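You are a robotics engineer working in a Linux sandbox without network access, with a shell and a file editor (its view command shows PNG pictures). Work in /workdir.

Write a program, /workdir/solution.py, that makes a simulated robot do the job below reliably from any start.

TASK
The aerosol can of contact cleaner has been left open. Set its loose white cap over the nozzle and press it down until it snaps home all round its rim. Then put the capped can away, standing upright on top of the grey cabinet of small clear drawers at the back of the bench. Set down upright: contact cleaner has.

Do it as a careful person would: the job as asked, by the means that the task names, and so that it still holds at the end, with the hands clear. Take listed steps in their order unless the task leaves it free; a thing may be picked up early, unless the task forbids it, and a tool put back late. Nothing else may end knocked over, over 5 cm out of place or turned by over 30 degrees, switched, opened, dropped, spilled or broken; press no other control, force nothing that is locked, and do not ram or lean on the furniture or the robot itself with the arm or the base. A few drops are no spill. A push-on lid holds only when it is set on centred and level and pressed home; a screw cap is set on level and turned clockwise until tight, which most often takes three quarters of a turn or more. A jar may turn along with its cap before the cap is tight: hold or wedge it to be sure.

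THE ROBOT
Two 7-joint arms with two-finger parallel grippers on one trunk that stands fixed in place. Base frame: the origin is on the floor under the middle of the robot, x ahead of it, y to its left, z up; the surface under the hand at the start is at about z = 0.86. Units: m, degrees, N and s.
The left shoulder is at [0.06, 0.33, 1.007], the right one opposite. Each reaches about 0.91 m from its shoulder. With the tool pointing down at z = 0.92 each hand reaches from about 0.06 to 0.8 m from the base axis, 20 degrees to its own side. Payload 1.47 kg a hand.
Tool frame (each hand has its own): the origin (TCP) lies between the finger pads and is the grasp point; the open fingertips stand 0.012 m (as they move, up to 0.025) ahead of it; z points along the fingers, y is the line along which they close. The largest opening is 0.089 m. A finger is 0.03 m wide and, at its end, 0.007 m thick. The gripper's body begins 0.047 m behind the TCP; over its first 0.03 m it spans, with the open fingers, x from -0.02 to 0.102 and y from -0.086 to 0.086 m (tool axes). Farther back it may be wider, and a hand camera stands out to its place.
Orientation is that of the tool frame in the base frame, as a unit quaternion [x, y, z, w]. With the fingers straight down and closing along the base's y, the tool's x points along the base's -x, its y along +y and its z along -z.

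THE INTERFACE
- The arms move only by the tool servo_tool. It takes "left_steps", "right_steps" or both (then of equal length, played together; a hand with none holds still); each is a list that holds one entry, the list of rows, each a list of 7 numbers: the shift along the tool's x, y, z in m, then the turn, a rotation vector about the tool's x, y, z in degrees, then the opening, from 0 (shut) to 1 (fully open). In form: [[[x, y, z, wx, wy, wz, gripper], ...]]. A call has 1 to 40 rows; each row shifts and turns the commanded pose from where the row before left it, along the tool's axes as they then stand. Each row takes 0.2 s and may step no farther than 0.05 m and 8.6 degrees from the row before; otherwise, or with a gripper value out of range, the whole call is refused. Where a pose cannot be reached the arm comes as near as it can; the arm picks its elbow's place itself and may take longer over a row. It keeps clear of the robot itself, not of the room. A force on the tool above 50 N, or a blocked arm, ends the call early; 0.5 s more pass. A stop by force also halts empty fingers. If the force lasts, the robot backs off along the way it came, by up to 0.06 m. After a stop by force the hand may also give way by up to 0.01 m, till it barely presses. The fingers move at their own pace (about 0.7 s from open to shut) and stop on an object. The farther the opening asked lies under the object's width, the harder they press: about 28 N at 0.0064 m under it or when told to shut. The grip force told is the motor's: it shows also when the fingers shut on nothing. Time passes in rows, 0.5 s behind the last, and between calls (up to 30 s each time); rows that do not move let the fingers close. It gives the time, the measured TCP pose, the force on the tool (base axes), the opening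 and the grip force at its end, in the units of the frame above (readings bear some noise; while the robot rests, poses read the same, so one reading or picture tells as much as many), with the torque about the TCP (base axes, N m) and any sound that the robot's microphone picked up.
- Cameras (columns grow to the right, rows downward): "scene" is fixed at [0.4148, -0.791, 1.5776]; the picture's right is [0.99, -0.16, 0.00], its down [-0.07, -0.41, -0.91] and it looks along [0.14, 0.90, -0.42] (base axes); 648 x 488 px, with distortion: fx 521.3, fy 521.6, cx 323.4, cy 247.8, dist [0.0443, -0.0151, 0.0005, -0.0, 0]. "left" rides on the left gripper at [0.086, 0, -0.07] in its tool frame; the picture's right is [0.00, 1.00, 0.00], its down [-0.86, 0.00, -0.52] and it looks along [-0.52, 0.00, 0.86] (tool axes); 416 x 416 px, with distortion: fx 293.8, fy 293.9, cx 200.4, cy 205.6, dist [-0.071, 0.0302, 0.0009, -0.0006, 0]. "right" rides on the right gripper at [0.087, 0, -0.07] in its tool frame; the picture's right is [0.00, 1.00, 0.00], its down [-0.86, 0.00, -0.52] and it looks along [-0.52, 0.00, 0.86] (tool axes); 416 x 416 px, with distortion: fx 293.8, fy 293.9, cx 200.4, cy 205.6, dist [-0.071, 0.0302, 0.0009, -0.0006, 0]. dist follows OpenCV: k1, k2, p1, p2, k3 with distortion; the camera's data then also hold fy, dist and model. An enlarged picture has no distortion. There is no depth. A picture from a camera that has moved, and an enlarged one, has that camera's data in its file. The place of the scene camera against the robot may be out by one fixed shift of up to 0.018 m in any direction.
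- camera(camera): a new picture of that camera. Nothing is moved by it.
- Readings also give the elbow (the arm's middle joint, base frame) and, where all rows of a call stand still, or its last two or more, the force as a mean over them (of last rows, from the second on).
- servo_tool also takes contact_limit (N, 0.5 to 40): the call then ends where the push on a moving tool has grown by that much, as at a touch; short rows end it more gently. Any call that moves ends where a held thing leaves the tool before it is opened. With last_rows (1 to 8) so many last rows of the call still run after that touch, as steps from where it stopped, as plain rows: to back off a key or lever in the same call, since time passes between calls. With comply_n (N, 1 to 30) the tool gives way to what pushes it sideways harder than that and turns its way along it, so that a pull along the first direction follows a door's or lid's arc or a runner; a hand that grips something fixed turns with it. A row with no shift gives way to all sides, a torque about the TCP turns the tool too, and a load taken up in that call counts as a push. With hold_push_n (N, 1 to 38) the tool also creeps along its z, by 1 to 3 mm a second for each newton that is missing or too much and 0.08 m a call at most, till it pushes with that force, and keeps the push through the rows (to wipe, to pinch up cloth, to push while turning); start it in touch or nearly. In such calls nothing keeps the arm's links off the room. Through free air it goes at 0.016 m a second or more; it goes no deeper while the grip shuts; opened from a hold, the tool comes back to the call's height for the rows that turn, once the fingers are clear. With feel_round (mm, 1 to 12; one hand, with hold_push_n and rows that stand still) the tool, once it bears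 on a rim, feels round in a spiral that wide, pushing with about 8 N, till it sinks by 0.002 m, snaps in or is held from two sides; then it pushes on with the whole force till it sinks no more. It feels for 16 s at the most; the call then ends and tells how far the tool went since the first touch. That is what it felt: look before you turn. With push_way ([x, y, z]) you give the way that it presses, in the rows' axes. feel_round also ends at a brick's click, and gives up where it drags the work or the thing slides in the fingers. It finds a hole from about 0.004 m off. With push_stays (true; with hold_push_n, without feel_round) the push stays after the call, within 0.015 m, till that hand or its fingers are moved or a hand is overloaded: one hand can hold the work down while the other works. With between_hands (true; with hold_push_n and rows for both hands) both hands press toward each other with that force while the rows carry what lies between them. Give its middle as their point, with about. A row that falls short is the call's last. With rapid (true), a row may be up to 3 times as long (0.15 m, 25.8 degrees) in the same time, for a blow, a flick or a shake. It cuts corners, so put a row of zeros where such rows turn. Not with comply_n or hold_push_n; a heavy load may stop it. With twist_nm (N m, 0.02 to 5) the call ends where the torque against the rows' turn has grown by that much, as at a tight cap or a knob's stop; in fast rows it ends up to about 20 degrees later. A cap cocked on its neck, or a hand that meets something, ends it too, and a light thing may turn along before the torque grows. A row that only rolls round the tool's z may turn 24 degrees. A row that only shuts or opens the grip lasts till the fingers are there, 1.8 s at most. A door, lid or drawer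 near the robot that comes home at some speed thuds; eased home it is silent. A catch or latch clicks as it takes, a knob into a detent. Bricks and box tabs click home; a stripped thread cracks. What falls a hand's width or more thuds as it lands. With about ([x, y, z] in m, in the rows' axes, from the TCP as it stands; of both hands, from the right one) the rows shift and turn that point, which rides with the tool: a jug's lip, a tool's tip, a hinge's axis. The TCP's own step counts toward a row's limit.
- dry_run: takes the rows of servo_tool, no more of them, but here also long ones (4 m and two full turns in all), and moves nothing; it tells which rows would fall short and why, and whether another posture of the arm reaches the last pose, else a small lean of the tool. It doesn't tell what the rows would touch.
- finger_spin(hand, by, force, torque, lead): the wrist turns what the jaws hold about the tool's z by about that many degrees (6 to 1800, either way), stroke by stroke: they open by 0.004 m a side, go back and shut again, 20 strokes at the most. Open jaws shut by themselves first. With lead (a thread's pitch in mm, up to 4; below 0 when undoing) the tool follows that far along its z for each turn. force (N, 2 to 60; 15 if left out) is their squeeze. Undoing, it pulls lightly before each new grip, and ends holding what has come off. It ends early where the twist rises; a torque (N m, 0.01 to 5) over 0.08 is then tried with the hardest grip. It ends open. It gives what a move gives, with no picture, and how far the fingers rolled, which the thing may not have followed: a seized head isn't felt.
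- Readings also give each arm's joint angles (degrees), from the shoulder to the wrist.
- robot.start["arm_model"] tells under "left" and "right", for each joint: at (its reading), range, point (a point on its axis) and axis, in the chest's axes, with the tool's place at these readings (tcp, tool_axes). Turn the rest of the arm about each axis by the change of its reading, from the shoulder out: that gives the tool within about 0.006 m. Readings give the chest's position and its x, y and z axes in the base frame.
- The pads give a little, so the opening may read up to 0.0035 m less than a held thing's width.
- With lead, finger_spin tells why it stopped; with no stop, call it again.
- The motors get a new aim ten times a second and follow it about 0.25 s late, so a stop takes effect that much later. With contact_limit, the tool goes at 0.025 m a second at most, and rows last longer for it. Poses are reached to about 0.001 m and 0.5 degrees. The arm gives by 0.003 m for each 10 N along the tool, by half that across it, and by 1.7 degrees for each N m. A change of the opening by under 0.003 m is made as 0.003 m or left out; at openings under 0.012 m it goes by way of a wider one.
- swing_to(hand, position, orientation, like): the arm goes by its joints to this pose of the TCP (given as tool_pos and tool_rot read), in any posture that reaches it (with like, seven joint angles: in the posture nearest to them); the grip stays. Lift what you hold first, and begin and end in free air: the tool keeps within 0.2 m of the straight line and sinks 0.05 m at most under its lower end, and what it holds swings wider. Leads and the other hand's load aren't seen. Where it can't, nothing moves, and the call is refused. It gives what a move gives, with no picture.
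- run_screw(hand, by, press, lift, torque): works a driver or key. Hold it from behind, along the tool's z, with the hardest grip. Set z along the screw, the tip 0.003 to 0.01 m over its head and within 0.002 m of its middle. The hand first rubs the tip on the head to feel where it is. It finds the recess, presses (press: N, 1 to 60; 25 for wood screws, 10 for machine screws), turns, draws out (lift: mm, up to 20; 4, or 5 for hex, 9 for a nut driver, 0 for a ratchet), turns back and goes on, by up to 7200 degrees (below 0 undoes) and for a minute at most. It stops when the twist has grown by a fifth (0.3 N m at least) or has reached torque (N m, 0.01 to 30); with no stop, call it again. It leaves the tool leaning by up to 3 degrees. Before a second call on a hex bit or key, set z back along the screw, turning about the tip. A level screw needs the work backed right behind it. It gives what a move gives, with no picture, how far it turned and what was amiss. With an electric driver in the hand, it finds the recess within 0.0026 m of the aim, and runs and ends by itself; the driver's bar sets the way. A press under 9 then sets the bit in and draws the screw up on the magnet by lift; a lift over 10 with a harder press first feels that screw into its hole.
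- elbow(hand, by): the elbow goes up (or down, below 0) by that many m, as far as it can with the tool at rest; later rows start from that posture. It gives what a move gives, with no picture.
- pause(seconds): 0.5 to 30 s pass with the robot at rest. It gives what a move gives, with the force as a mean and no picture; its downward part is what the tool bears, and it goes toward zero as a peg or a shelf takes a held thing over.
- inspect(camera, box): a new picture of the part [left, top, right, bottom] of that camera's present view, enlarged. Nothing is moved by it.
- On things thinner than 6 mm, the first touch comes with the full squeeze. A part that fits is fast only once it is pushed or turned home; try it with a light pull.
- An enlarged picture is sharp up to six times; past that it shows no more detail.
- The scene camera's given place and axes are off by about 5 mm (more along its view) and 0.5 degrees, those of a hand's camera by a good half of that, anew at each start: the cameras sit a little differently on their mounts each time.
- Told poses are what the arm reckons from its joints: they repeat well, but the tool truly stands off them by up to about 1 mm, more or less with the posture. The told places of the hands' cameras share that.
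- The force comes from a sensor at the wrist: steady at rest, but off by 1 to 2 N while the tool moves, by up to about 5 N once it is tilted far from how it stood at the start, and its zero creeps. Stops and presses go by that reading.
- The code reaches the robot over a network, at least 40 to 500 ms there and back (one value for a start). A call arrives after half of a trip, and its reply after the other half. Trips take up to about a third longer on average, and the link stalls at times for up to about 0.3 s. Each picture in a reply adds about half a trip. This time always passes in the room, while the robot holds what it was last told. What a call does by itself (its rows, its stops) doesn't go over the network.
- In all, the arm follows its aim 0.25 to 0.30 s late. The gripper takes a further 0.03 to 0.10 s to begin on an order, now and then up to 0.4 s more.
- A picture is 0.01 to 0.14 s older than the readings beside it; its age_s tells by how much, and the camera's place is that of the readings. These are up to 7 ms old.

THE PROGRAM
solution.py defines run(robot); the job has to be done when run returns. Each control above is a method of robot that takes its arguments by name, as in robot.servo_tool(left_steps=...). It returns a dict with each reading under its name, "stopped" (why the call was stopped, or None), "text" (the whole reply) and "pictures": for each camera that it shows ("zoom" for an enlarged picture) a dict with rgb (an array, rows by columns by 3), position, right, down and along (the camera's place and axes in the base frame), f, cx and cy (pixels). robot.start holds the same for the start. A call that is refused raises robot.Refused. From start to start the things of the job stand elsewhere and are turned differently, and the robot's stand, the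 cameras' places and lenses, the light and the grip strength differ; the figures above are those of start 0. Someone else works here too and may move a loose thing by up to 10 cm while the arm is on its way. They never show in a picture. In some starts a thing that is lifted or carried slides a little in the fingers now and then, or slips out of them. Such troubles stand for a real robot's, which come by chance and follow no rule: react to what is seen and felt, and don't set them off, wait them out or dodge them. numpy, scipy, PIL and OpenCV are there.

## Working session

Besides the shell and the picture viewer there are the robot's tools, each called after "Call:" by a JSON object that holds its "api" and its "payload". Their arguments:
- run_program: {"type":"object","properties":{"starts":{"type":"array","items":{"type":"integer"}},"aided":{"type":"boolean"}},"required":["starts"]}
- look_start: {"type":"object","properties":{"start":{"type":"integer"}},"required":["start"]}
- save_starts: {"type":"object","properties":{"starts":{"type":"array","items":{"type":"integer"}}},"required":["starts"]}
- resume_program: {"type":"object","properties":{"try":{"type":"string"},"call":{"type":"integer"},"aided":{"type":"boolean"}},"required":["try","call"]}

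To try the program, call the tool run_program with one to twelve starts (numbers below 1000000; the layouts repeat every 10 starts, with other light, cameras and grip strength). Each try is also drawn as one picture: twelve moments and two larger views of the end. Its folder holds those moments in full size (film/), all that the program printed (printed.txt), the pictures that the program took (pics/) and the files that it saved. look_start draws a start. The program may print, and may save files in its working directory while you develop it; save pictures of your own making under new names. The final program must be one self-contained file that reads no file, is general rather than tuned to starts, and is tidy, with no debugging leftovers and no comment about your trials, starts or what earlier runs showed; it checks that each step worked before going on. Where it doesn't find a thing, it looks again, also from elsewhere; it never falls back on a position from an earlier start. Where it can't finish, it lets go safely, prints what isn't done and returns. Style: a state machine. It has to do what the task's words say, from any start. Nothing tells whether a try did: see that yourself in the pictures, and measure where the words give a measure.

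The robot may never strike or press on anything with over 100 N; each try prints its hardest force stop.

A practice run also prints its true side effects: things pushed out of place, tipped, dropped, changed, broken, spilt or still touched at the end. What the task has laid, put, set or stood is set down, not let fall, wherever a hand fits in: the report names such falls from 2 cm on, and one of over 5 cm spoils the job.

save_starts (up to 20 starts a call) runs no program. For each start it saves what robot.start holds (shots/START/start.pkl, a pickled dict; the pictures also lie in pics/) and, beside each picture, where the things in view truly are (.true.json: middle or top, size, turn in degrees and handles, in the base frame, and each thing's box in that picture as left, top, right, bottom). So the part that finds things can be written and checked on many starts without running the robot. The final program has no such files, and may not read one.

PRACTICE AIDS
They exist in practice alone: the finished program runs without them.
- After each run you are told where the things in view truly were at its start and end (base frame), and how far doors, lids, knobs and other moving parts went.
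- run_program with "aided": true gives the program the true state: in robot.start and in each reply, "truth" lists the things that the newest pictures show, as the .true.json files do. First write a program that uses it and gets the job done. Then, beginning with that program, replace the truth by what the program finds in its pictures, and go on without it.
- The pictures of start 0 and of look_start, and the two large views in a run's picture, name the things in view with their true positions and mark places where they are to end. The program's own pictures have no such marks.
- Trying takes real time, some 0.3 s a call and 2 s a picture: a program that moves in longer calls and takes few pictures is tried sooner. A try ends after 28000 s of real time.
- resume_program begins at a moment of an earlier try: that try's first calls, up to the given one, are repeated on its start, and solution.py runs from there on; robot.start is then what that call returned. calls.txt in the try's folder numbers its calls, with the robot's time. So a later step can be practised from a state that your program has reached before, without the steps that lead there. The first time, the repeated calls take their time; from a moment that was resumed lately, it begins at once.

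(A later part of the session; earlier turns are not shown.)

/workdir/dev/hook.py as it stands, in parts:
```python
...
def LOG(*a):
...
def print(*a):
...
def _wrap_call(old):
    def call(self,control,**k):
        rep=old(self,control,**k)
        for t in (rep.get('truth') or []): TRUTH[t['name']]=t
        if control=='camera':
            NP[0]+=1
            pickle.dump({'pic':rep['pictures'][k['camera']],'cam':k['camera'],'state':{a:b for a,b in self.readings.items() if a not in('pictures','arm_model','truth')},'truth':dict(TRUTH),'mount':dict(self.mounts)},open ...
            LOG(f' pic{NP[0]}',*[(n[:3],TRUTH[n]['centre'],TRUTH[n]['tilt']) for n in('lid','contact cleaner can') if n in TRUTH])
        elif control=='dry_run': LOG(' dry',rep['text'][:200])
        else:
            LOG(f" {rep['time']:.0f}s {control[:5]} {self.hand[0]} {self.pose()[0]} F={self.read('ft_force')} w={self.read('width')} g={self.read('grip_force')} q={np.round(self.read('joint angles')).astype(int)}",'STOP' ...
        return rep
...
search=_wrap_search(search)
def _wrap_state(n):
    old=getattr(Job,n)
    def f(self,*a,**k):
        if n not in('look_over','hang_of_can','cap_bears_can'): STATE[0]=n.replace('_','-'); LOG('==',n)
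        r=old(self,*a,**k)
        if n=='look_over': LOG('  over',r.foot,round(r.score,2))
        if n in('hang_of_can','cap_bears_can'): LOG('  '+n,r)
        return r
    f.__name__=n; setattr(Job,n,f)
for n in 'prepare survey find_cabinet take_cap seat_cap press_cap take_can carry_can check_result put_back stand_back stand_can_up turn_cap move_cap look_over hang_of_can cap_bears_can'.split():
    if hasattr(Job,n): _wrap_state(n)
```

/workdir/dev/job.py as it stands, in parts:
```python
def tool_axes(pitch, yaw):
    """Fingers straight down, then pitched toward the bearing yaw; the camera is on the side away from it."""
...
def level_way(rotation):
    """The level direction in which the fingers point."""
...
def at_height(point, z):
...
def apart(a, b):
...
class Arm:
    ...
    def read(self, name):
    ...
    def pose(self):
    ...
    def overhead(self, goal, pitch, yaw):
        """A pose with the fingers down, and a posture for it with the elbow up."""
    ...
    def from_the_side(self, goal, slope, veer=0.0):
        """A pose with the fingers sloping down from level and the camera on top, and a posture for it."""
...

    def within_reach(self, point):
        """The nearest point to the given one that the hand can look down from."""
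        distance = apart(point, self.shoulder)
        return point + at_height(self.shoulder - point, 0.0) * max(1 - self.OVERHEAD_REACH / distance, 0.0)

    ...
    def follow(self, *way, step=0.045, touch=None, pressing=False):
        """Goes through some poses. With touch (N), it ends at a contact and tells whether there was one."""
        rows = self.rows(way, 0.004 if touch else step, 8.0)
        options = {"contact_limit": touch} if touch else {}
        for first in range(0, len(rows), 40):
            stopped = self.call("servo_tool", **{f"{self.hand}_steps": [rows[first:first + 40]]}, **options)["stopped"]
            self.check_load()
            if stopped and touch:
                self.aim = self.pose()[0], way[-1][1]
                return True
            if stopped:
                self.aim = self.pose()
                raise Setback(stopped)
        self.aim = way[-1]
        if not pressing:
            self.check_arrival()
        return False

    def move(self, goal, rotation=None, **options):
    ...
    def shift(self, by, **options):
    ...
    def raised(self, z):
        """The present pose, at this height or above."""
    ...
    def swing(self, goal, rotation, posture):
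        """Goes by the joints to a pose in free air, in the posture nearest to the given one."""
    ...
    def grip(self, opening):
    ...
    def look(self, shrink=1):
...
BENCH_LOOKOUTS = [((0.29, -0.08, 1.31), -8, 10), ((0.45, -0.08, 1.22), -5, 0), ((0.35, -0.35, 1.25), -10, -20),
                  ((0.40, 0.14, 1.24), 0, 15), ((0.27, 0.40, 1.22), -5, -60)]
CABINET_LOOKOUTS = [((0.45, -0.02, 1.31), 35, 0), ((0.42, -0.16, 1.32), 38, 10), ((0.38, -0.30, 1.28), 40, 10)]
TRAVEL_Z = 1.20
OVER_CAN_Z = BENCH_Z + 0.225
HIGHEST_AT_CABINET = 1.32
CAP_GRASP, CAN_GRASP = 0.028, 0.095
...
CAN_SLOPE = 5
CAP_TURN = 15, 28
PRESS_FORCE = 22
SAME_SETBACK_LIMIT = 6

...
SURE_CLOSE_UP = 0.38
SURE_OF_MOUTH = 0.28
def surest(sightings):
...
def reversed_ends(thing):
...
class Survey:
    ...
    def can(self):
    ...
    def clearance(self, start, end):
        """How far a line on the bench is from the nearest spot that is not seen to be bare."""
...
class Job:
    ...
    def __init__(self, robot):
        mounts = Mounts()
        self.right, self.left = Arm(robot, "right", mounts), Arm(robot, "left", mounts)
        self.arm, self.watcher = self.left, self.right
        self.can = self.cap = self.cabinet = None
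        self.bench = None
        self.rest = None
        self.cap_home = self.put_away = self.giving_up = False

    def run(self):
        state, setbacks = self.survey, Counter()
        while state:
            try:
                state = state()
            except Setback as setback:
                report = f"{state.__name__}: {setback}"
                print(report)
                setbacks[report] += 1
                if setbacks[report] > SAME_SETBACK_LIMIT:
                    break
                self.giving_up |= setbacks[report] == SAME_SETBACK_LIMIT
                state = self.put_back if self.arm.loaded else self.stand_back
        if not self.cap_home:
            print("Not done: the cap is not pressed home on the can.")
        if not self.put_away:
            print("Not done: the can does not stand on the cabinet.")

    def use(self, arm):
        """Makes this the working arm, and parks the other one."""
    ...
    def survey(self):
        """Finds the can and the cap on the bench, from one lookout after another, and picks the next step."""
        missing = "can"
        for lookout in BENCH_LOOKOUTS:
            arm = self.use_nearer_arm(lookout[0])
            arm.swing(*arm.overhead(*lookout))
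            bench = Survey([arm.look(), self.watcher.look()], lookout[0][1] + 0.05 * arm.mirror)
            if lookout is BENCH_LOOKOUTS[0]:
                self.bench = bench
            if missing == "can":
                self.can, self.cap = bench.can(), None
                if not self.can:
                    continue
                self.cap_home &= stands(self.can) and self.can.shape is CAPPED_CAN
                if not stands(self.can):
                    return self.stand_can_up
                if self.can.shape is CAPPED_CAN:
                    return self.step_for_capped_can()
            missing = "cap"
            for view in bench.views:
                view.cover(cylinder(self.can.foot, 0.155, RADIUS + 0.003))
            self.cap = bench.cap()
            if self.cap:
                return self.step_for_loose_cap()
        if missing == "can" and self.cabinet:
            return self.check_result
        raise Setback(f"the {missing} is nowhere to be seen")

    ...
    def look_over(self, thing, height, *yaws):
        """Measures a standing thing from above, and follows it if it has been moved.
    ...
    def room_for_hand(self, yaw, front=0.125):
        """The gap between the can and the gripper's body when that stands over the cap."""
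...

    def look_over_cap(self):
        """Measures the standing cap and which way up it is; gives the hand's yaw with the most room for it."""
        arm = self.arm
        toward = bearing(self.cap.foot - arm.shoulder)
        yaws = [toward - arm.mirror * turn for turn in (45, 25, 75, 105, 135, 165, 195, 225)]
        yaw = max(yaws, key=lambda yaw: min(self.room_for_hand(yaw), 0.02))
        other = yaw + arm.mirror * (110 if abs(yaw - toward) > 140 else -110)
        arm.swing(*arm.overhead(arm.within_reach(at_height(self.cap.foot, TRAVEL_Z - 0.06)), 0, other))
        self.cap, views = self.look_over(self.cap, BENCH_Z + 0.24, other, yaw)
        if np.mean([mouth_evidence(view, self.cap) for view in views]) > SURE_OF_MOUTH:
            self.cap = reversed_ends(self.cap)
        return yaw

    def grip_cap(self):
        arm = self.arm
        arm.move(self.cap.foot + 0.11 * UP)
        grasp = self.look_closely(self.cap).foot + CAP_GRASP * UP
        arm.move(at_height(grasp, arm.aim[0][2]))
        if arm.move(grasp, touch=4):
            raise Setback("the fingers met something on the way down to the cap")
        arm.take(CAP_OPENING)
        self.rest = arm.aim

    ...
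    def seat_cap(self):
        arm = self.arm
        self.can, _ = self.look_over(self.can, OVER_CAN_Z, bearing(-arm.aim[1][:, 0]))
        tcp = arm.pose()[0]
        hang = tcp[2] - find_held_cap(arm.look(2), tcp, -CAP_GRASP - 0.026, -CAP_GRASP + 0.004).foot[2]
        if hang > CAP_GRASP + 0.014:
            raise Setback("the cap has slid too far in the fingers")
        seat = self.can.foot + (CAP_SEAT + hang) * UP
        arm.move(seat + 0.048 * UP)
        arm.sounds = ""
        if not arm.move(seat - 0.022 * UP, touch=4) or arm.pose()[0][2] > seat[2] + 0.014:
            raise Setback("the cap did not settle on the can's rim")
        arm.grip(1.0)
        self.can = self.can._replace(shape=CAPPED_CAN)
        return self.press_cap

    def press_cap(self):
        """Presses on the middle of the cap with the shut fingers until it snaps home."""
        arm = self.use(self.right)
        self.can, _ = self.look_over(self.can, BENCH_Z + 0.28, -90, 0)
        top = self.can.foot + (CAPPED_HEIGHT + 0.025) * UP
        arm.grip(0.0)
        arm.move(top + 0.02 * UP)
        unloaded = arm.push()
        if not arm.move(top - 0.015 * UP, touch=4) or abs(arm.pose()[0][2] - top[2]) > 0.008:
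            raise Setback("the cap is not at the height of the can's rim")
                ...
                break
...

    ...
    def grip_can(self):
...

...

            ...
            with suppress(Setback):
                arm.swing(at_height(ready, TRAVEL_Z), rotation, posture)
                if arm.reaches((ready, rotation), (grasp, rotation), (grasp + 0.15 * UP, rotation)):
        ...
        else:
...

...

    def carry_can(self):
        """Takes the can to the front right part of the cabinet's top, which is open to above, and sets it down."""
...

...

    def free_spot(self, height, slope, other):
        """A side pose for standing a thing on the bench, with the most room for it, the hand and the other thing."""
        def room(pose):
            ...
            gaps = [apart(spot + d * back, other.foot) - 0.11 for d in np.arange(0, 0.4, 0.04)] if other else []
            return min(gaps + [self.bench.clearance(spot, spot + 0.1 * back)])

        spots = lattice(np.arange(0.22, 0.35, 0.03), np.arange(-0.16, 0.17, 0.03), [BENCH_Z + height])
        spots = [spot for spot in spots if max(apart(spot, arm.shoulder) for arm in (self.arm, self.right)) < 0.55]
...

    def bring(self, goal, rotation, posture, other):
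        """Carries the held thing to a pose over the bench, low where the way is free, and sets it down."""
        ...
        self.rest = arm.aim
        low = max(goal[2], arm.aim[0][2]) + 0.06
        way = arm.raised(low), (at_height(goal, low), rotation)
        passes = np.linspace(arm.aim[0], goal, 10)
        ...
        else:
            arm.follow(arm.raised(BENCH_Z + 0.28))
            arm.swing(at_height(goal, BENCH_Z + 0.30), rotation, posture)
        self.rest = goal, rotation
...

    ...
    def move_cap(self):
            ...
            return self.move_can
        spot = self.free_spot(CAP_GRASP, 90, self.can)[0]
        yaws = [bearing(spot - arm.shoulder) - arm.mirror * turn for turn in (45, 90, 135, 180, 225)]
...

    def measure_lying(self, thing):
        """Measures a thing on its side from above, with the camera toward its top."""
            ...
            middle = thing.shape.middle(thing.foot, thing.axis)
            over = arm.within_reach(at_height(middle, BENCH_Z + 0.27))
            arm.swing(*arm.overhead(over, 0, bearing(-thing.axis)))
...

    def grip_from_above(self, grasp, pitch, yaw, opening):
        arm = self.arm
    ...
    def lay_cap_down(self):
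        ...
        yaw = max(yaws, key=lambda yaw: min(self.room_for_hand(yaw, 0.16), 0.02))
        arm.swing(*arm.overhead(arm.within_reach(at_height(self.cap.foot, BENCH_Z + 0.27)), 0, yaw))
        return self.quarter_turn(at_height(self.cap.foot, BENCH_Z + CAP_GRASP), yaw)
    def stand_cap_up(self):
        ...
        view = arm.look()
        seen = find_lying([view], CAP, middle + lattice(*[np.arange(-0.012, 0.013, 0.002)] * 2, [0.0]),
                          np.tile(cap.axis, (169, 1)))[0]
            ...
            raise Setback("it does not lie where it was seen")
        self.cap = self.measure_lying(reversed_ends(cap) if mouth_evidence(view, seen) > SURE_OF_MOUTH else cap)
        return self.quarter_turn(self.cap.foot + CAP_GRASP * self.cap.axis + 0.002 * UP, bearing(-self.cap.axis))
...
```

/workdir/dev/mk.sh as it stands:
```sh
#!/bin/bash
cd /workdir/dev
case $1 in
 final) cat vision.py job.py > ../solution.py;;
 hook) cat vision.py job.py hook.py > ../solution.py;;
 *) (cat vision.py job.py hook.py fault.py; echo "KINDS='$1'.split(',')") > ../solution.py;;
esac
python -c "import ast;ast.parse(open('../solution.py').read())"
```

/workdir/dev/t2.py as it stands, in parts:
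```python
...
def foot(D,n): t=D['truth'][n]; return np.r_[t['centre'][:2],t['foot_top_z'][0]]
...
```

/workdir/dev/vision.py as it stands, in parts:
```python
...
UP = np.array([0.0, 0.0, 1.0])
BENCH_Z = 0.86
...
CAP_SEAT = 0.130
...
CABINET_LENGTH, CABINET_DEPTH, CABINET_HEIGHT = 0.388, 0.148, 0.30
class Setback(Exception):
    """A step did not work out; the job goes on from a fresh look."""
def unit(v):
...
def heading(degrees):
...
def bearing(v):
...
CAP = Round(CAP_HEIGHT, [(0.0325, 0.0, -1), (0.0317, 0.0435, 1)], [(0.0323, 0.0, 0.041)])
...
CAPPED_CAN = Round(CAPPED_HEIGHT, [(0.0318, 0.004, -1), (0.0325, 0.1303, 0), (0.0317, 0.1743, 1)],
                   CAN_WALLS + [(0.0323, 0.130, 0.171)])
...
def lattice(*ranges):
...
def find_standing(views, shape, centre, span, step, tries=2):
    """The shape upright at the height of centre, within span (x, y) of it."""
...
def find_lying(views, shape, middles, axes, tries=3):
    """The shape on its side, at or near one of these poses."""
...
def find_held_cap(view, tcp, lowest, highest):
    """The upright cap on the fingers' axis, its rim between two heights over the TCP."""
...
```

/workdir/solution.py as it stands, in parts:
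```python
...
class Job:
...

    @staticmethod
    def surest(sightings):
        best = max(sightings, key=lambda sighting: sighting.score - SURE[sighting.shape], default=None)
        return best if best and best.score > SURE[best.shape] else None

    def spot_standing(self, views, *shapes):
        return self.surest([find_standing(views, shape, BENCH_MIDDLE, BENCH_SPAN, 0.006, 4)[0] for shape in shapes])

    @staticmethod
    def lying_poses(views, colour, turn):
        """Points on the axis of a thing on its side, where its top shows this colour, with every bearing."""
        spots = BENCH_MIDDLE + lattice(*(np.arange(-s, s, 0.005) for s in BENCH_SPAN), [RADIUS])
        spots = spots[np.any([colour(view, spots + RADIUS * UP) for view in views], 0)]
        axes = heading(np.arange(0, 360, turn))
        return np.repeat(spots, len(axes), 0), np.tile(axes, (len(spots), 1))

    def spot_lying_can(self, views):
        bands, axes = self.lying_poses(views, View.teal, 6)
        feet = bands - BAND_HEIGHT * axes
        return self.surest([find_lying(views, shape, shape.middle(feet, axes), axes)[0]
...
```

```bash
cd /workdir/dev; python - <<'E'
s=open('job.py').read()
def rep(a,b,n=1):
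    global s
    assert s.count(a)>=1,a
    if n==1: assert s.count(a)==1,a
    s=s.replace(a,b)
def between(a,b,new):
    global s
    i=s.index(a); j=s.index(b,i); s=s[:i]+new+s[j:]
rep('((0.27, 0.40, 1.22), -5, -60)','((0.27, 0.42, 1.22), 0, 70)')
rep('''    def within_reach(self, point):''','''    def yaw_at(self, point, roll):
        """The hand's yaw over a point, with the wrist rolled this far from its stop."""
        return bearing(point - self.shoulder) - self.mirror * roll

    def within_reach(self, point):''')
rep('0.004 if touch else step','0.005 if touch else step')
rep('SAME_SETBACK_LIMIT = 6','MOST_SURVEYS, MOST_LIKE_SETBACKS = 30, 5')
rep('TRAVEL_Z = 1.20\n','TRAVEL_Z = BENCH_Z + 0.28\n')
rep('TRAVEL_Z - 0.06','TRAVEL_Z',0)
rep('at_height(ready, TRAVEL_Z)','at_height(ready, TRAVEL_Z + 0.06)')
rep('arm.raised(BENCH_Z + 0.28)','arm.raised(TRAVEL_Z)')
rep('at_height(goal, BENCH_Z + 0.30)','at_height(goal, TRAVEL_Z + 0.02)')
rep('self.cap_home = self.put_away = self.giving_up = False','self.cap_home = self.put_away = False')
between('        state, setbacks = self.survey, Counter()','        if not self.cap_home:\n            print','''        state, surveys, setbacks = self.survey, 0, Counter()
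        while state:
            if state == self.survey:
                surveys += 1
                if surveys > MOST_SURVEYS or max(setbacks.values(), default=0) >= MOST_LIKE_SETBACKS:
                    break
            try:
                state = state()
            except Setback as setback:
                report = f"{state.__name__}: {setback}"
                print(report)
                setbacks[report] += 1
                state = self.put_back if self.arm.loaded else self.stand_back
''')
rep('''            return self.check_result
        raise Setback(f"the {missing}''','''            return self.visit_cabinet
        raise Setback(f"the {missing}''')
between('    def look_over_cap','    def grip_cap','''    def roomiest_roll(self, rolls, front=0.125):
        """The first of these rolls of the wrist that leaves the hand room over the cap, or else the best."""
        return max(rolls, key=lambda roll: min(self.room_for_hand(self.arm.yaw_at(self.cap.foot, roll), front), 0.02))

    def look_over_cap(self):
        """Measures the standing cap and which way up it is; gives the hand's yaw for taking it."""
        arm = self.arm
        roll = self.roomiest_roll(range(50, 300, 30))
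        other, yaw = (arm.yaw_at(self.cap.foot, r) for r in (roll + 110 if roll < 170 else roll - 110, roll))
        arm.swing(*arm.overhead(arm.within_reach(at_height(self.cap.foot, TRAVEL_Z)), 0, other))
        self.cap, views = self.look_over(self.cap, BENCH_Z + 0.24, other, yaw)
        if np.mean([mouth_evidence(view, self.cap) for view in views]) > SURE_OF_MOUTH:
            self.cap = reversed_ends(self.cap)
        return yaw

''')
rep('''        arm.grip(1.0)
        self.can = self.can._replace(shape=CAPPED_CAN)''','''        arm.grip(1.0)
        arm.follow(arm.raised(TRAVEL_Z))
        self.can = self.can._replace(shape=CAPPED_CAN)''')
rep('''        self.can, _ = self.look_over(self.can, BENCH_Z + 0.28, -90, 0)
''','''        yaws = [arm.yaw_at(self.can.foot, roll) for roll in (50, 140)]
        arm.swing(*arm.overhead(arm.within_reach(at_height(self.can.foot, TRAVEL_Z)), 0, yaws[0]))
        self.can, _ = self.look_over(self.can, TRAVEL_Z, *yaws)
''')
between('    def carry_can','    def free_spot','''    def berth(self):
        """The spot on the front right of the cabinet's top, which is open to above, and the hand's axes there."""
        back = self.cabinet.axis
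        place = self.cabinet.foot + CABINET_HEIGHT * UP - 0.015 * back - 0.115 * np.cross(UP, back)
        return place, tool_axes(CAN_SLOPE - 90, bearing(self.right.shoulder - place) + 20)

    def carry_can(self):
        """Brings the can before the cabinet, sees how it hangs in the fingers, and sets it down by touch."""
        arm = self.arm
        place, rotation = self.berth()
        way_in = level_way(rotation)
        over = at_height(place, min(place[2] + CAN_GRASP + 0.06, HIGHEST_AT_CABINET))
        arm.follow(arm.raised(BENCH_Z + CAN_GRASP + 0.12), (over - 0.17 * way_in, rotation))
        tcp = arm.pose()[0]
        cap = find_held_cap(arm.look(3), tcp, -0.035, CAP_SEAT - CAN_GRASP + 0.008)
        if cap.foot[2] - CAP_SEAT < place[2] + 0.015:
            raise Setback("the can has slid too far in the fingers")
        arm.move(over, step=0.03)
        if not arm.move(place + (CAN_GRASP - 0.02) * UP, touch=3):
            raise Setback("the cabinet's top is not under the can")
        arm.grip(1.0)
        arm.shift(-0.14 * way_in, step=0.02)
        return self.check_result

    def visit_cabinet(self):
        """A can that is not on the bench may have come to stand on the cabinet."""
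        arm = self.use(self.right)
        place, rotation = self.berth()
        lookout = place - 0.32 * level_way(rotation) + 0.17 * UP
        arm.swing(lookout, rotation, arm.from_the_side(lookout, CAN_SLOPE)[2])
        return self.check_result

    def check_result(self):
        """Looks for the capped can standing on the cabinet, with the hand drawn back."""
        arm = self.arm
        place, rotation = self.berth()
        for distance, height in ((0.24, 0.17), (0.32, 0.20)):
            arm.move(place - distance * level_way(rotation) + height * UP)
            if surest(find_standing([arm.look()], CAPPED_CAN, place, (0.06, 0.06), 0.002, 3)):
                self.put_away = True
                return None
        raise Setback("the can is not seen standing on the cabinet")

    # ---- recovering

    def put_back(self):
        """Sets the held thing down by touch at its resting place."""
        arm = self.arm
        goal, rotation = self.rest
        with suppress(Setback):
            if arm.aim[0][0] > 0.74:
                arm.move(at_height(arm.aim[0] - 0.17 * level_way(arm.aim[1]), HIGHEST_AT_CABINET), step=0.02)
            if apart(arm.aim[0], goal) > 0.01:
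                height = goal[2] + 0.21
                arm.follow(arm.raised(height), (at_height(goal, height), rotation))
            if arm.aim[0][2] > goal[2] + 0.09:
                arm.move(goal + 0.085 * UP)
        with suppress(Setback):
            if arm.loaded:
                arm.move(at_height(arm.aim[0], goal[2] - 0.015), touch=3)
        return self.stand_back

    def stand_back(self):
        """Opens the hand and draws it back into free air."""
        arm = self.arm
        with suppress(Setback):
            arm.grip(1.0)
            position, rotation = arm.aim
            if position[2] < BENCH_Z + 0.2 or position[0] > 0.7:
                arm.shift(-0.1 * (rotation[:, 2] if rotation[2, 2] < -0.3 else level_way(rotation)), step=0.02)
        with suppress(Setback):
            arm.follow(arm.raised(TRAVEL_Z))
        return self.survey

''')
rep('''            return min(gaps + [self.bench.clearance(spot, spot + 0.1 * back)])''','''            return min(gaps + [self.bench.clearance(spot, spot + (0.3 if slope < 15 else 0.1) * back)])''')
rep('np.arange(-0.16, 0.17, 0.03)','np.arange(-0.22, 0.17, 0.03)')
rep('arm.aim[0][2]) + 0.06\n        way','arm.aim[0][2]) + 0.075\n        way')
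between('        spot = self.free_spot(CAP_GRASP, 90','    def measure_lying','''        spot = self.free_spot(CAP_GRASP, CAP_TURN[1], self.can)[0]
        self.grip_cap()
        self.cap = self.cap._replace(foot=at_height(spot, BENCH_Z))
        return self.bring(*arm.overhead(spot, 0, arm.yaw_at(spot, self.roomiest_roll(range(50, 300, 30)))), self.can)

''')
between('''        toward = bearing(self.cap.foot - arm.shoulder)
        yaws = [toward - arm.mirror * turn for turn in (125''','        arm.swing(*arm.overhead(arm.within_reach(at_height(self.cap.foot, BENCH_Z + 0.27))','''        yaw = arm.yaw_at(self.cap.foot, self.roomiest_roll((125, 95, 155, 65, 185, 215, 245, 275), 0.16))
''')
rep('BENCH_Z + 0.27','TRAVEL_Z',0)
between('''        seen = find_lying([view], CAP''','        self.cap = self.measure_lying(reversed','''        seen = self.refine_lying([view], cap)
''')
between('    def measure_lying','    def grip_from_above','''    @staticmethod
    def refine_lying(views, thing):
        poses = lattice(*[np.arange(-0.03, 0.031, 0.003)] * 2, [0.0], bearing(thing.axis) + np.arange(-16, 17, 4))
        middle = thing.shape.middle(thing.foot, thing.axis)
        seen = find_lying(views, thing.shape, middle + poses[:, :3], heading(poses[:, 3]))[0]
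        if seen.score < SURE_CLOSE_UP:
            raise Setback("it does not lie where it was seen")
        return seen

    def measure_lying(self, thing):
        """Measures a thing on its side from above, with the camera toward its top."""
        arm = self.arm
        over = arm.within_reach(at_height(thing.shape.middle(thing.foot, thing.axis), TRAVEL_Z))
        arm.swing(*arm.overhead(over, 0, bearing(-thing.axis)))
        views = [arm.look()]
        arm.shift(-0.04 * UP - 0.04 * unit(at_height(over - arm.shoulder, 0.0)))
        return self.refine_lying(views + [arm.look()], thing)

''')
rep('''        self.cap = self.measure_lying(reversed_ends(cap) if mouth_evidence(view, seen) > SURE_OF_MOUTH else cap)''','''        self.cap = self.measure_lying(reversed_ends(seen) if mouth_evidence(view, seen) > SURE_OF_MOUTH else seen)''')
open('job.py','w').write(s)

s=open('hook.py').read()
between('def _wrap_state','zzzz' if 0 else "for n in 'prepare",'''def _wrap_state(n):
    old=getattr(Job,n)
    def f(self,*a,**k):
        if n not in('look_over','cap_bears_can','free_spot'): STATE[0]=n.replace('_','-'); LOG('==',n,self.arm.hand[0]); builtins.print(n,end=' ') if n not in NOMINAL else None
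        r=old(self,*a,**k)
        if n=='look_over': LOG('  over',r[0].foot,round(r[0].score,2))
        if n=='cap_bears_can': LOG('  '+n,r); builtins.print('bears',r)
        if n=='free_spot': LOG('  '+n,r[0])
        return r
    f.__name__=n; setattr(Job,n,f)
NOMINAL='survey find_cabinet take_cap seat_cap press_cap take_can carry_can check_result stand_back put_back'.split()
_mouth=mouth_evidence
def mouth_evidence(*a):
    r=_mouth(*a); LOG('  mouth',round(r,2)); return r
''')
rep("'prepare survey","'survey visit_cabinet move_can lay_cap_down stand_cap_up free_spot")
rep("if control=='camera':","if control=='camera':\n            self.readings['hand']=self.hand")
open('hook.py','w').write(s)
E
./mk.sh hook; python -m pyflakes ../solution.py 2>&1 | head; awk 'length>120' vision.py job.py | wc -l
```

```text
python3.13: No module named pyflakes
2
```

Call:
{"api": "run_program", "payload": {"starts": [30,33,35,36,39], "aided": true}}

```text
start 30: the program ran to its end; ended at 110 s after 58 calls; force stops 0; side effects: none; picture: runs/013_start30/film.png
truly, at the start (base frame, m): contact cleaner can middle [0.374, 0.024, 0.941], turned 51.0 degrees; small parts cabinet top top [0.864, 0.055, 1.16], turned -90.0 degrees
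truly, at the end (base frame, m): contact cleaner can middle [0.836, -0.066, 1.241], turned -11.0 degrees; small parts cabinet top top [0.864, 0.055, 1.16], turned -90.0 degrees; lid middle [0.836, -0.066, 1.313], turned -151.0 degrees; tape measure middle [0.879, -0.37, 1.301], turned -90.0 degrees; top right small parts cabinet drawer middle [0.859, -0.09, 1.108], slid to 0.0 (shut 0.0, open 0.125); adjustable spanner middle [0.914, -0.183, 1.567], turned -175.0 degrees; top third small parts cabinet drawer middle [0.859, 0.007, 1.108], slid to 0.0 (shut 0.0, open 0.125); second right small parts cabinet drawer middle [0.859, -0.09, 1.035], slid to 0.0 (shut 0.0, open 0.125); second third small parts cabinet drawer middle [0.859, 0.007, 1.035], slid to 0.0 (shut 0.0, open 0.125); insulating tape middle [0.836, 0.166, 1.329], turned -71.0 degrees; test key middle [0.622, -0.278, 0.901], slid to -0.0 (shut 0.0, open 0.002); top second small parts cabinet drawer middle [0.859, 0.104, 1.108], slid to 0.0 (shut 0.0, open 0.125); third right small parts cabinet drawer middle [0.859, -0.09, 0.962], slid to 0.0 (shut 0.0, open 0.125); sponge middle [0.46, 0.48, 0.876]; input valve middle [0.535, -0.43, 0.954], turned -90.0 degrees
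truly, parts that move: joint yoke turns from -40 (shut) to 40 (open) degrees: 2.2 at the start, 2.2 to 2.2 on the way, 2.2 at the end; input selector turns from -55 (shut) to 55 (open) degrees: -55 at the start, -55 to -55 on the way, -55 at the end; test key slides from 0 (shut) to 2 (open) mm: -0 at the start, -0 to -0 on the way, -0 at the end; top right small parts cabinet drawer slides from 0 (shut) to 125 (open) mm: 0 at the start, 0 to 0 on the way, 0 at the end; top third small parts cabinet drawer slides from 0 (shut) to 125 (open) mm: 0 at the start, 0 to 0 on the way, 0 at the end; second right small parts cabinet drawer slides from 0 (shut) to 125 (open) mm: 0 at the start, 0 to 0 on the way, 0 at the end; second third small parts cabinet drawer slides from 0 (shut) to 125 (open) mm: 0 at the start, 0 to 0 on the way, 0 at the end; top second small parts cabinet drawer slides from 0 (shut) to 125 (open) mm: 0 at the start, 0 to 0 on the way, 0 at the end

start 33: the program ran to its end; ended at 110 s after 58 calls; force stops 0; side effects: none; picture: runs/013_start33/film.png
truly, at the start (base frame, m): contact cleaner can middle [0.394, 0.059, 0.941], turned -10.0 degrees; small parts cabinet top top [0.864, 0.055, 1.16], turned -90.0 degrees; drive pulley middle [0.45, 0.285, 0.867], turned -90.0 degrees; brass gear middle [0.48, 0.34, 0.866], turned -90.0 degrees; sponge middle [0.46, 0.48, 0.876]; nylon pinion middle [0.51, 0.275, 0.866], turned -90.0 degrees; stripped tape transport middle [0.465, 0.2, 0.868], turned -87.0 degrees
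truly, at the end (base frame, m): contact cleaner can middle [0.848, -0.067, 1.241], turned -68.0 degrees; small parts cabinet top top [0.864, 0.055, 1.16], turned -90.0 degrees; lid middle [0.848, -0.067, 1.313], turned -147.0 degrees; tape measure middle [0.879, -0.37, 1.301], turned -90.0 degrees; top right small parts cabinet drawer middle [0.859, -0.091, 1.108], slid to 0.0 (shut 0.0, open 0.125); adjustable spanner middle [0.914, -0.183, 1.567], turned -175.0 degrees; top third small parts cabinet drawer middle [0.859, 0.006, 1.108], slid to 0.0 (shut 0.0, open 0.125); second right small parts cabinet drawer middle [0.859, -0.091, 1.035], slid to 0.0 (shut 0.0, open 0.125); stubby screwdriver middle [0.879, -0.53, 1.284], turned -90.0 degrees; second third small parts cabinet drawer middle [0.859, 0.006, 1.035], slid to 0.0 (shut 0.0, open 0.125); insulating tape middle [0.836, 0.166, 1.329], turned -71.0 degrees; test key middle [0.622, -0.278, 0.901], slid to -0.0 (shut 0.0, open 0.002); top second small parts cabinet drawer middle [0.859, 0.103, 1.108], slid to 0.0 (shut 0.0, open 0.125); third right small parts cabinet drawer middle [0.859, -0.091, 0.962], slid to 0.0 (shut 0.0, open 0.125); sponge middle [0.46, 0.48, 0.876]
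truly, parts that move: joint yoke turns from -40 (shut) to 40 (open) degrees: 2.2 at the start, 2.2 to 2.2 on the way, 2.2 at the end; input selector turns from -55 (shut) to 55 (open) degrees: -55 at the start, -55 to -55 on the way, -55 at the end; test key slides from 0 (shut) to 2 (open) mm: -0 at the start, -0 to -0 on the way, -0 at the end; top right small parts cabinet drawer slides from 0 (shut) to 125 (open) mm: 0 at the start, 0 to 0 on the way, 0 at the end; top third small parts cabinet drawer slides from 0 (shut) to 125 (open) mm: 0 at the start, 0 to 0 on the way, 0 at the end; second right small parts cabinet drawer slides from 0 (shut) to 125 (open) mm: 0 at the start, 0 to 0 on the way, 0 at the end; second third small parts cabinet drawer slides from 0 (shut) to 125 (open) mm: 0 at the start, 0 to 0 on the way, 0 at the end; top second small parts cabinet drawer slides from 0 (shut) to 125 (open) mm: 0 at the start, 0 to 0 on the way, 0 at the end

start 35: the program ran to its end; ended at 92 s after 56 calls; force stops 0; side effects: none; picture: runs/013_start35/film.png
truly, at the start (base frame, m): contact cleaner can middle [0.379, 0.041, 0.941], turned 22.0 degrees; small parts cabinet top top [0.864, 0.055, 1.16], turned -90.0 degrees
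truly, at the end (base frame, m): contact cleaner can middle [0.846, -0.066, 1.241], turned -40.0 degrees; small parts cabinet top top [0.864, 0.055, 1.16], turned -90.0 degrees; lid middle [0.846, -0.066, 1.313], turned -151.0 degrees; top right small parts cabinet drawer middle [0.859, -0.091, 1.108], slid to 0.0 (shut 0.0, open 0.125); adjustable spanner middle [0.914, -0.183, 1.567], turned -175.0 degrees; top third small parts cabinet drawer middle [0.859, 0.006, 1.108], slid to 0.0 (shut 0.0, open 0.125); second right small parts cabinet drawer middle [0.859, -0.091, 1.035], slid to 0.0 (shut 0.0, open 0.125); second third small parts cabinet drawer middle [0.859, 0.006, 1.035], slid to 0.0 (shut 0.0, open 0.125); insulating tape middle [0.836, 0.166, 1.329], turned -71.0 degrees; test key middle [0.622, -0.278, 0.901], slid to -0.0 (shut 0.0, open 0.002); third right small parts cabinet drawer middle [0.859, -0.091, 0.962], slid to 0.0 (shut 0.0, open 0.125); top second small parts cabinet drawer middle [0.859, 0.103, 1.108], slid to 0.0 (shut 0.0, open 0.125); sponge middle [0.46, 0.48, 0.876]
truly, parts that move: joint yoke turns from -40 (shut) to 40 (open) degrees: 2.2 at the start, 2.2 to 2.2 on the way, 2.2 at the end; input selector turns from -55 (shut) to 55 (open) degrees: -55 at the start, -55 to -55 on the way, -55 at the end; test key slides from 0 (shut) to 2 (open) mm: -0 at the start, -0 to -0 on the way, -0 at the end; top right small parts cabinet drawer slides from 0 (shut) to 125 (open) mm: 0 at the start, 0 to 0 on the way, 0 at the end; top third small parts cabinet drawer slides from 0 (shut) to 125 (open) mm: 0 at the start, 0 to 0 on the way, 0 at the end; second right small parts cabinet drawer slides from 0 (shut) to 125 (open) mm: 0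 at the start, 0 to 0 on the way, 0 at the end; second third small parts cabinet drawer slides from 0 (shut) to 125 (open) mm: 0 at the start, 0 to 0 on the way, 0 at the end; top second small parts cabinet drawer slides from 0 (shut) to 125 (open) mm: 0 at the start, 0 to 0 on the way, 0 at the end

start 36: the program ran to its end; ended at 92 s after 58 calls; force stops 0; side effects: none; picture: runs/013_start36/film.png
truly, at the start (base frame, m): contact cleaner can middle [0.238, -0.008, 0.941], turned 32.0 degrees; small parts cabinet top top [0.864, 0.005, 1.16], turned -90.0 degrees; sponge middle [0.46, 0.43, 0.876]; drive pulley middle [0.45, 0.235, 0.867], turned -90.0 degrees; brass gear middle [0.48, 0.29, 0.866], turned -90.0 degrees; nylon pinion middle [0.51, 0.225, 0.866], turned -90.0 degrees; stripped tape transport middle [0.465, 0.15, 0.868], turned -87.0 degrees; bath lid middle [0.518, 0.66, 0.992], turned to -0.0 degrees (shut 0.0, open 100.0)
truly, at the end (base frame, m): contact cleaner can middle [0.839, -0.116, 1.241], turned -54.0 degrees; small parts cabinet top top [0.864, 0.005, 1.16], turned -90.0 degrees; lid middle [0.839, -0.116, 1.313], turned -176.0 degrees; top right small parts cabinet drawer middle [0.859, -0.141, 1.108], slid to 0.0 (shut 0.0, open 0.125); adjustable spanner middle [0.914, -0.233, 1.567], turned -175.0 degrees; new M5 x 21 screw middle [0.816, -0.157, 1.022], turned 103.0 degrees; top third small parts cabinet drawer middle [0.859, -0.044, 1.108], slid to 0.0 (shut 0.0, open 0.125); second right small parts cabinet drawer middle [0.859, -0.141, 1.035], slid to 0.0 (shut 0.0, open 0.125); insulating tape middle [0.836, 0.116, 1.329], turned -71.0 degrees; second third small parts cabinet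 drawer middle [0.859, -0.044, 1.035], slid to 0.0 (shut 0.0, open 0.125); top second small parts cabinet drawer middle [0.859, 0.053, 1.108], slid to 0.0 (shut 0.0, open 0.125); sponge middle [0.46, 0.43, 0.876]; third right small parts cabinet drawer middle [0.859, -0.141, 0.962], slid to 0.0 (shut 0.0, open 0.125)
truly, parts that move: bath lid turns from 0 (shut) to 100 (open) degrees: -0 at the start, -0 to -0 on the way, -0 at the end; joint yoke turns from -40 (shut) to 40 (open) degrees: 2.2 at the start, 2.2 to 2.2 on the way, 2.2 at the end; input selector turns from -55 (shut) to 55 (open) degrees: -55 at the start, -55 to -55 on the way, -55 at the end; top right small parts cabinet drawer slides from 0 (shut) to 125 (open) mm: 0 at the start, 0 to 0 on the way, 0 at the end; top third small parts cabinet drawer slides from 0 (shut) to 125 (open) mm: 0 at the start, 0 to 0 on the way, 0 at the end; second right small parts cabinet drawer slides from 0 (shut) to 125 (open) mm: 0 at the start, 0 to 0 on the way, 0 at the end; second third small parts cabinet drawer slides from 0 (shut) to 125 (open) mm: 0 at the start, 0 to 0 on the way, 0 at the end; top second small parts cabinet drawer slides from 0 (shut) to 125 (open) mm: 0 at the start, 0 to 0 on the way, 0 at the end

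start 39: the program ran to its end; ended at 104 s after 58 calls; force stops 0; side effects: none; picture: runs/013_start39/film.png
truly, at the start (base frame, m): contact cleaner can middle [0.353, 0.06, 0.941], turned 89.0 degrees; small parts cabinet top top [0.864, 0.055, 1.16], turned -90.0 degrees
truly, at the end (base frame, m): contact cleaner can middle [0.845, -0.068, 1.241], turned 23.0 degrees; small parts cabinet top top [0.864, 0.055, 1.16], turned -90.0 degrees; lid middle [0.845, -0.068, 1.313], turned -155.0 degrees; tape measure middle [0.879, -0.37, 1.301], turned -90.0 degrees; top right small parts cabinet drawer middle [0.859, -0.09, 1.108], slid to 0.0 (shut 0.0, open 0.125); adjustable spanner middle [0.914, -0.183, 1.567], turned -175.0 degrees; top third small parts cabinet drawer middle [0.859, 0.007, 1.108], slid to 0.0 (shut 0.0, open 0.125); second right small parts cabinet drawer middle [0.859, -0.09, 1.035], slid to 0.0 (shut 0.0, open 0.125); second third small parts cabinet drawer middle [0.859, 0.007, 1.035], slid to 0.0 (shut 0.0, open 0.125); insulating tape middle [0.836, 0.166, 1.329], turned -71.0 degrees; test key middle [0.622, -0.278, 0.901], slid to -0.0 (shut 0.0, open 0.002); third right small parts cabinet drawer middle [0.859, -0.09, 0.962], slid to 0.0 (shut 0.0, open 0.125); top second small parts cabinet drawer middle [0.859, 0.104, 1.108], slid to 0.0 (shut 0.0, open 0.125); sponge middle [0.46, 0.48, 0.876]; input valve middle [0.535, -0.43, 0.954], turned -90.0 degrees
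truly, parts that move: joint yoke turns from -40 (shut) to 40 (open) degrees: 2.2 at the start, 2.2 to 2.2 on the way, 2.2 at the end; input selector turns from -55 (shut) to 55 (open) degrees: -55 at the start, -55 to -55 on the way, -55 at the end; test key slides from 0 (shut) to 2 (open) mm: -0 at the start, -0 to -0 on the way, -0 at the end; top right small parts cabinet drawer slides from 0 (shut) to 125 (open) mm: 0 at the start, 0 to 0 on the way, 0 at the end; top third small parts cabinet drawer slides from 0 (shut) to 125 (open) mm: 0 at the start, 0 to 0 on the way, 0 at the end; second right small parts cabinet drawer slides from 0 (shut) to 125 (open) mm: 0 at the start, 0 to 0 on the way, 0 at the end; second third small parts cabinet drawer slides from 0 (shut) to 125 (open) mm: 0 at the start, 0 to 0 on the way, 0 at the end; top second small parts cabinet drawer slides from 0 (shut) to 125 (open) mm: 0 at the start, 0 to 0 on the way, 0 at the end
```

```bash
cd /workdir; cat > dev/sm.sh <<'E'
#!/bin/bash
# brief log
for r in "$@"; do echo "--- $r"; grep -E "^==|^!!|heard|mouth|free_spot|bears|STOP" /workdir/runs/$r/log.txt | sed -E 's/ q=\[[^]]*\]//; s/ F=\[[^]]*\]//' | cut -c1-110 | awk '{ if ($1=="==") printf "[%s] ", $2; else if ($1=="!!") printf "\n%s\n", $0; else printf "{%s} ", $0 } END {print ""}' | tr -s ' '; done
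E
chmod +x dev/sm.sh; for s in 30 33 35 36 39; do sed -n '/== carry_can/,$p' runs/013_start$s/log.txt | cut -c1-160; done; sed -n '/== seat_cap/,/== press_cap/p' runs/013_start33/log.txt | cut -c1-160
```

```text
== carry_can r
 97s servo r [ 0.7049 -0.1716  1.3157] F=[-0.2, 0.3, -1.9] w=0.0656 g=28.2 q=[ -7   2  17  94  90  30 -93] 
 pic17 ('lid', [0.704, -0.173, 1.373], 0) ('con', [0.704, -0.173, 1.301], 0)
  see cap 1 [ 0.7044 -0.1722  1.3503] [0. 0. 1.] [0.58] 0.0s
 100s servo r [ 0.8376 -0.0645  1.3157] F=[0.0, -0.7, -1.0] w=0.0656 g=27.7 q=[ 12  41  10  44  56  22 -63] 
 104s servo r [ 0.8371 -0.0644  1.2554] F=[-0.3, -0.2, -0.3] w=0.0653 g=28.0 q=[  6  38  21  57  68  15 -82] STOP
 105s servo r [ 0.8372 -0.0645  1.2554] F=[0.4, -0.2, 0.4] w=0.0884 g=0.2 q=[  6  38  21  57  68  15 -82] 
 108s servo r [ 0.7286 -0.1523  1.2552] F=[0.2, -0.4, 0.5] w=0.0884 g=0.1 q=[ -16    8   30   94   99   25 -107] 
== check_result r
 110s servo r [ 0.6519 -0.2145  1.329 ] F=[0.1, -0.2, 0.3] w=0.0884 g=0.2 q=[-22 -10  22 104  92  40 -92] 
 pic18 ('lid', [0.836, -0.066, 1.313], 0) ('con', [0.836, -0.066, 1.241], 0)
  see capped 1 [ 0.8386 -0.0642  1.1594] [0. 0. 1.] [0.56, 0.46, 0.44] 0.1s
== carry_can r
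 97s servo r [ 0.7143 -0.173   1.3145] F=[0.9, 0.1, -2.5] w=0.0655 g=25.1 q=[ -1   4  11  92  89  29 -93] 
 pic17 ('lid', [0.715, -0.172, 1.371], 0) ('con', [0.715, -0.172, 1.299], 0)
  see cap 1 [ 0.7146 -0.1713  1.3499] [0. 0. 1.] [0.57] 0.0s
 100s servo r [ 0.8457 -0.066   1.3174] F=[0.8, -0.3, -1.3] w=0.0655 g=24.7 q=[ 15  45   4  38  58  24 -60] 
 104s servo r [ 0.8464 -0.0669  1.2565] F=[1.1, 0.0, -0.9] w=0.0655 g=24.5 q=[ 10  40  14  53  70  17 -80] STOP
 105s servo r [ 0.8465 -0.0669  1.2565] F=[1.0, -0.1, -0.5] w=0.0887 g=0.0 q=[ 10  40  14  53  70  17 -80] 
 108s servo r [ 0.7371 -0.1536  1.256 ] F=[0.8, -0.1, -1.1] w=0.0887 g=0.0 q=[  -9    9   22   92   98   25 -106] 
== check_result r
 110s servo r [ 0.6591 -0.2142  1.3286] F=[0.9, 0.0, -0.7] w=0.0887 g=0.1 q=[-15  -8  16 103  90  37 -92] 
 pic18 ('lid', [0.848, -0.067, 1.313], 0) ('con', [0.848, -0.067, 1.241], 0)
  see capped 1 [ 0.8498 -0.0646  1.1584] [0. 0. 1.] [0.61, 0.5, 0.44] 0.1s
== carry_can r
 80s servo r [ 0.7146 -0.171   1.3139] F=[-1.2, -2.2, -1.9] w=0.0651 g=28.1 q=[ -6   4  16  92  89  29 -93] 
 pic16 ('lid', [0.714, -0.172, 1.371], 0) ('con', [0.714, -0.171, 1.299], 0)
  see cap 1 [ 0.7129 -0.1729  1.3499] [0. 0. 1.] [0.57] 0.0s
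 82s servo r [ 0.8464 -0.0649  1.3151] F=[-1.3, -2.4, -1.5] w=0.0651 g=27.6 q=[ 14  45   8  38  54  23 -59] 
 86s servo r [ 0.8464 -0.0657  1.2557] F=[-1.6, -2.3, -0.2] w=0.0651 g=27.5 q=[  8  40  19  53  66  16 -79] STOP
 88s servo r [ 0.8475 -0.0662  1.2557] F=[-1.2, -2.5, -0.4] w=0.0889 g=0.1 q=[  8  41  19  53  66  16 -79] 
 90s servo r [ 0.7379 -0.1541  1.2568] F=[-1.1, -2.7, -0.4] w=0.0889 g=0.1 q=[ -15   10   29   92   98   24 -106] 
== check_result r
 92s servo r [ 0.661  -0.2158  1.3287] F=[-1.3, -2.5, -0.2] w=0.0889 g=0.0 q=[-22  -8  22 102  91  38 -92] 
 pic17 ('lid', [0.846, -0.066, 1.313], 0) ('con', [0.846, -0.066, 1.241], 0)
  see capped 1 [ 0.8479 -0.0641  1.1584] [0. 0. 1.] [0.57, 0.56, 0.46] 0.1s
== carry_can r
 80s servo r [ 0.7019 -0.215   1.3173] F=[2.1, -0.6, -1.6] w=0.0657 g=28.2 q=[ 22   0 -17  96  90  30 -93] 
 pic17 ('lid', [0.701, -0.214, 1.374], 0) ('con', [0.701, -0.214, 1.302], 0)
  see cap 1 [ 0.7001 -0.2147  1.3538] [0. 0. 1.] [0.56] 0.0s
 82s servo r [ 0.8402 -0.1151  1.3166] F=[2.4, -0.5, -1.7] w=0.0657 g=27.4 q=[ 22  37 -17  50  81  28 -71] 
 86s servo r [ 0.8399 -0.1157  1.2559] F=[2.4, -0.4, -0.2] w=0.0657 g=27.9 q=[ 22  34 -15  61  95  26 -89] STOP
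 87s servo r [ 0.8399 -0.1157  1.2558] F=[2.3, -0.5, 0.2] w=0.0884 g=0.1 q=[ 22  34 -15  61  95  26 -89] 
 90s servo r [ 0.7257 -0.1964  1.2552] F=[2.3, -0.3, -0.1] w=0.0884 g=0.1 q=[  20    5  -14   98  103   30 -106] 
== check_result r
 92s servo r [ 0.6468 -0.2528  1.3305] F=[2.2, -0.6, 0.4] w=0.0884 g=0.1 q=[ 17 -12 -15 106  85  32 -91] 
 pic18 ('lid', [0.839, -0.116, 1.313], 0) ('con', [0.839, -0.116, 1.241], 0)
  see capped 1 [ 0.8387 -0.1172  1.1605] [0. 0. 1.] [0.55, 0.44, 0.42] 0.1s
== carry_can r
 91s servo r [ 0.7141 -0.1716  1.3145] F=[-0.6, -4.1, -1.4] w=0.0656 g=27.5 q=[ -6   4  16  92  89  28 -93] 
 pic17 ('lid', [0.714, -0.173, 1.371], 0) ('con', [0.714, -0.172, 1.299], 0)
  see cap 1 [ 0.7138 -0.172   1.3495] [0. 0. 1.] [0.58] 0.0s
 94s servo r [ 0.8459 -0.0658  1.3142] F=[-0.3, -3.7, -1.2] w=0.0656 g=27.7 q=[ 14  44   8  39  54  23 -60] 
 98s servo r [ 0.8456 -0.0663  1.2562] F=[-0.7, -3.4, 1.1] w=0.0656 g=27.4 q=[  8  40  19  54  66  16 -80] STOP
 100s servo r [ 0.846  -0.0657  1.2565] F=[-0.3, -3.9, 0.9] w=0.0883 g=0.0 q=[  8  40  19  53  66  16 -80] 
 102s servo r [ 0.7369 -0.1527  1.2559] F=[-0.2, -3.6, 1.1] w=0.0883 g=0.1 q=[ -15   10   29   92   98   24 -106] 
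== check_result r
 104s servo r [ 0.6593 -0.2145  1.3283] F=[-0.4, -3.5, 0.9] w=0.0883 g=0.1 q=[-21  -8  22 103  91  38 -92] 
 pic18 ('lid', [0.845, -0.068, 1.313], 0) ('con', [0.845, -0.068, 1.241], 0)
  see capped 1 [ 0.8477 -0.0638  1.1582] [0. 0. 1.] [0.61, 0.57, 0.49] 0.1s
== seat_cap r
 33s servo r [0.3901 0.0596 1.0861] F=[-1.1, 0.3, -0.7] w=0.0615 g=9.6 q=[ 165  -21 -101   89  -21   87 -108] 
 pic6 ('lid', [0.391, 0.059, 1.08], 0) ('con', [0.394, 0.059, 0.941], 0)
  see open 1 [0.3954 0.0594 0.86  ] [0. 0. 1.] [0.4, 0.23, 0.17] 0.2s
 35s servo r [0.4713 0.0489 1.0851] F=[-0.2, 0.6, -0.7] w=0.0615 g=9.8 q=[ 176  -33 -109   74  -31   94 -112] 
 pic7 ('lid', [0.471, 0.049, 1.079], 0) ('con', [0.394, 0.059, 0.941], 0)
  see open 1 [0.3945 0.0593 0.86  ] [0. 0. 1.] [0.73, 0.2, 0.19] 0.2s
  over [0.3945 0.0593 0.86  ] 0.73
 pic8 ('lid', [0.471, 0.049, 1.079], 0) ('con', [0.394, 0.059, 0.941], 0)
  see cap 1 [0.473  0.0505 1.0559] [0. 0. 1.] [0.43] 0.0s
 38s servo r [0.3941 0.0596 1.0678] F=[0.1, -0.2, -0.4] w=0.0615 g=9.7 q=[ 164  -24  -98   91  -24   86 -106] 
 41s servo r [0.3944 0.0594 1.0198] F=[-0.3, -0.3, 0.4] w=0.0653 g=21.1 q=[ 162  -25  -99   99  -26   78 -105] STOP
 43s servo r [0.3944 0.0594 1.0198] F=[0.0, 0.0, -0.3] w=0.0885 g=0.0 q=[ 162  -25  -99   99  -26   78 -105] 
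 44s servo r [0.3948 0.0591 1.1398] F=[-0.3, -0.1, -0.3] w=0.0885 g=0.1 q=[ 172  -25 -102   76  -24   98 -107] 
== press_cap r
```

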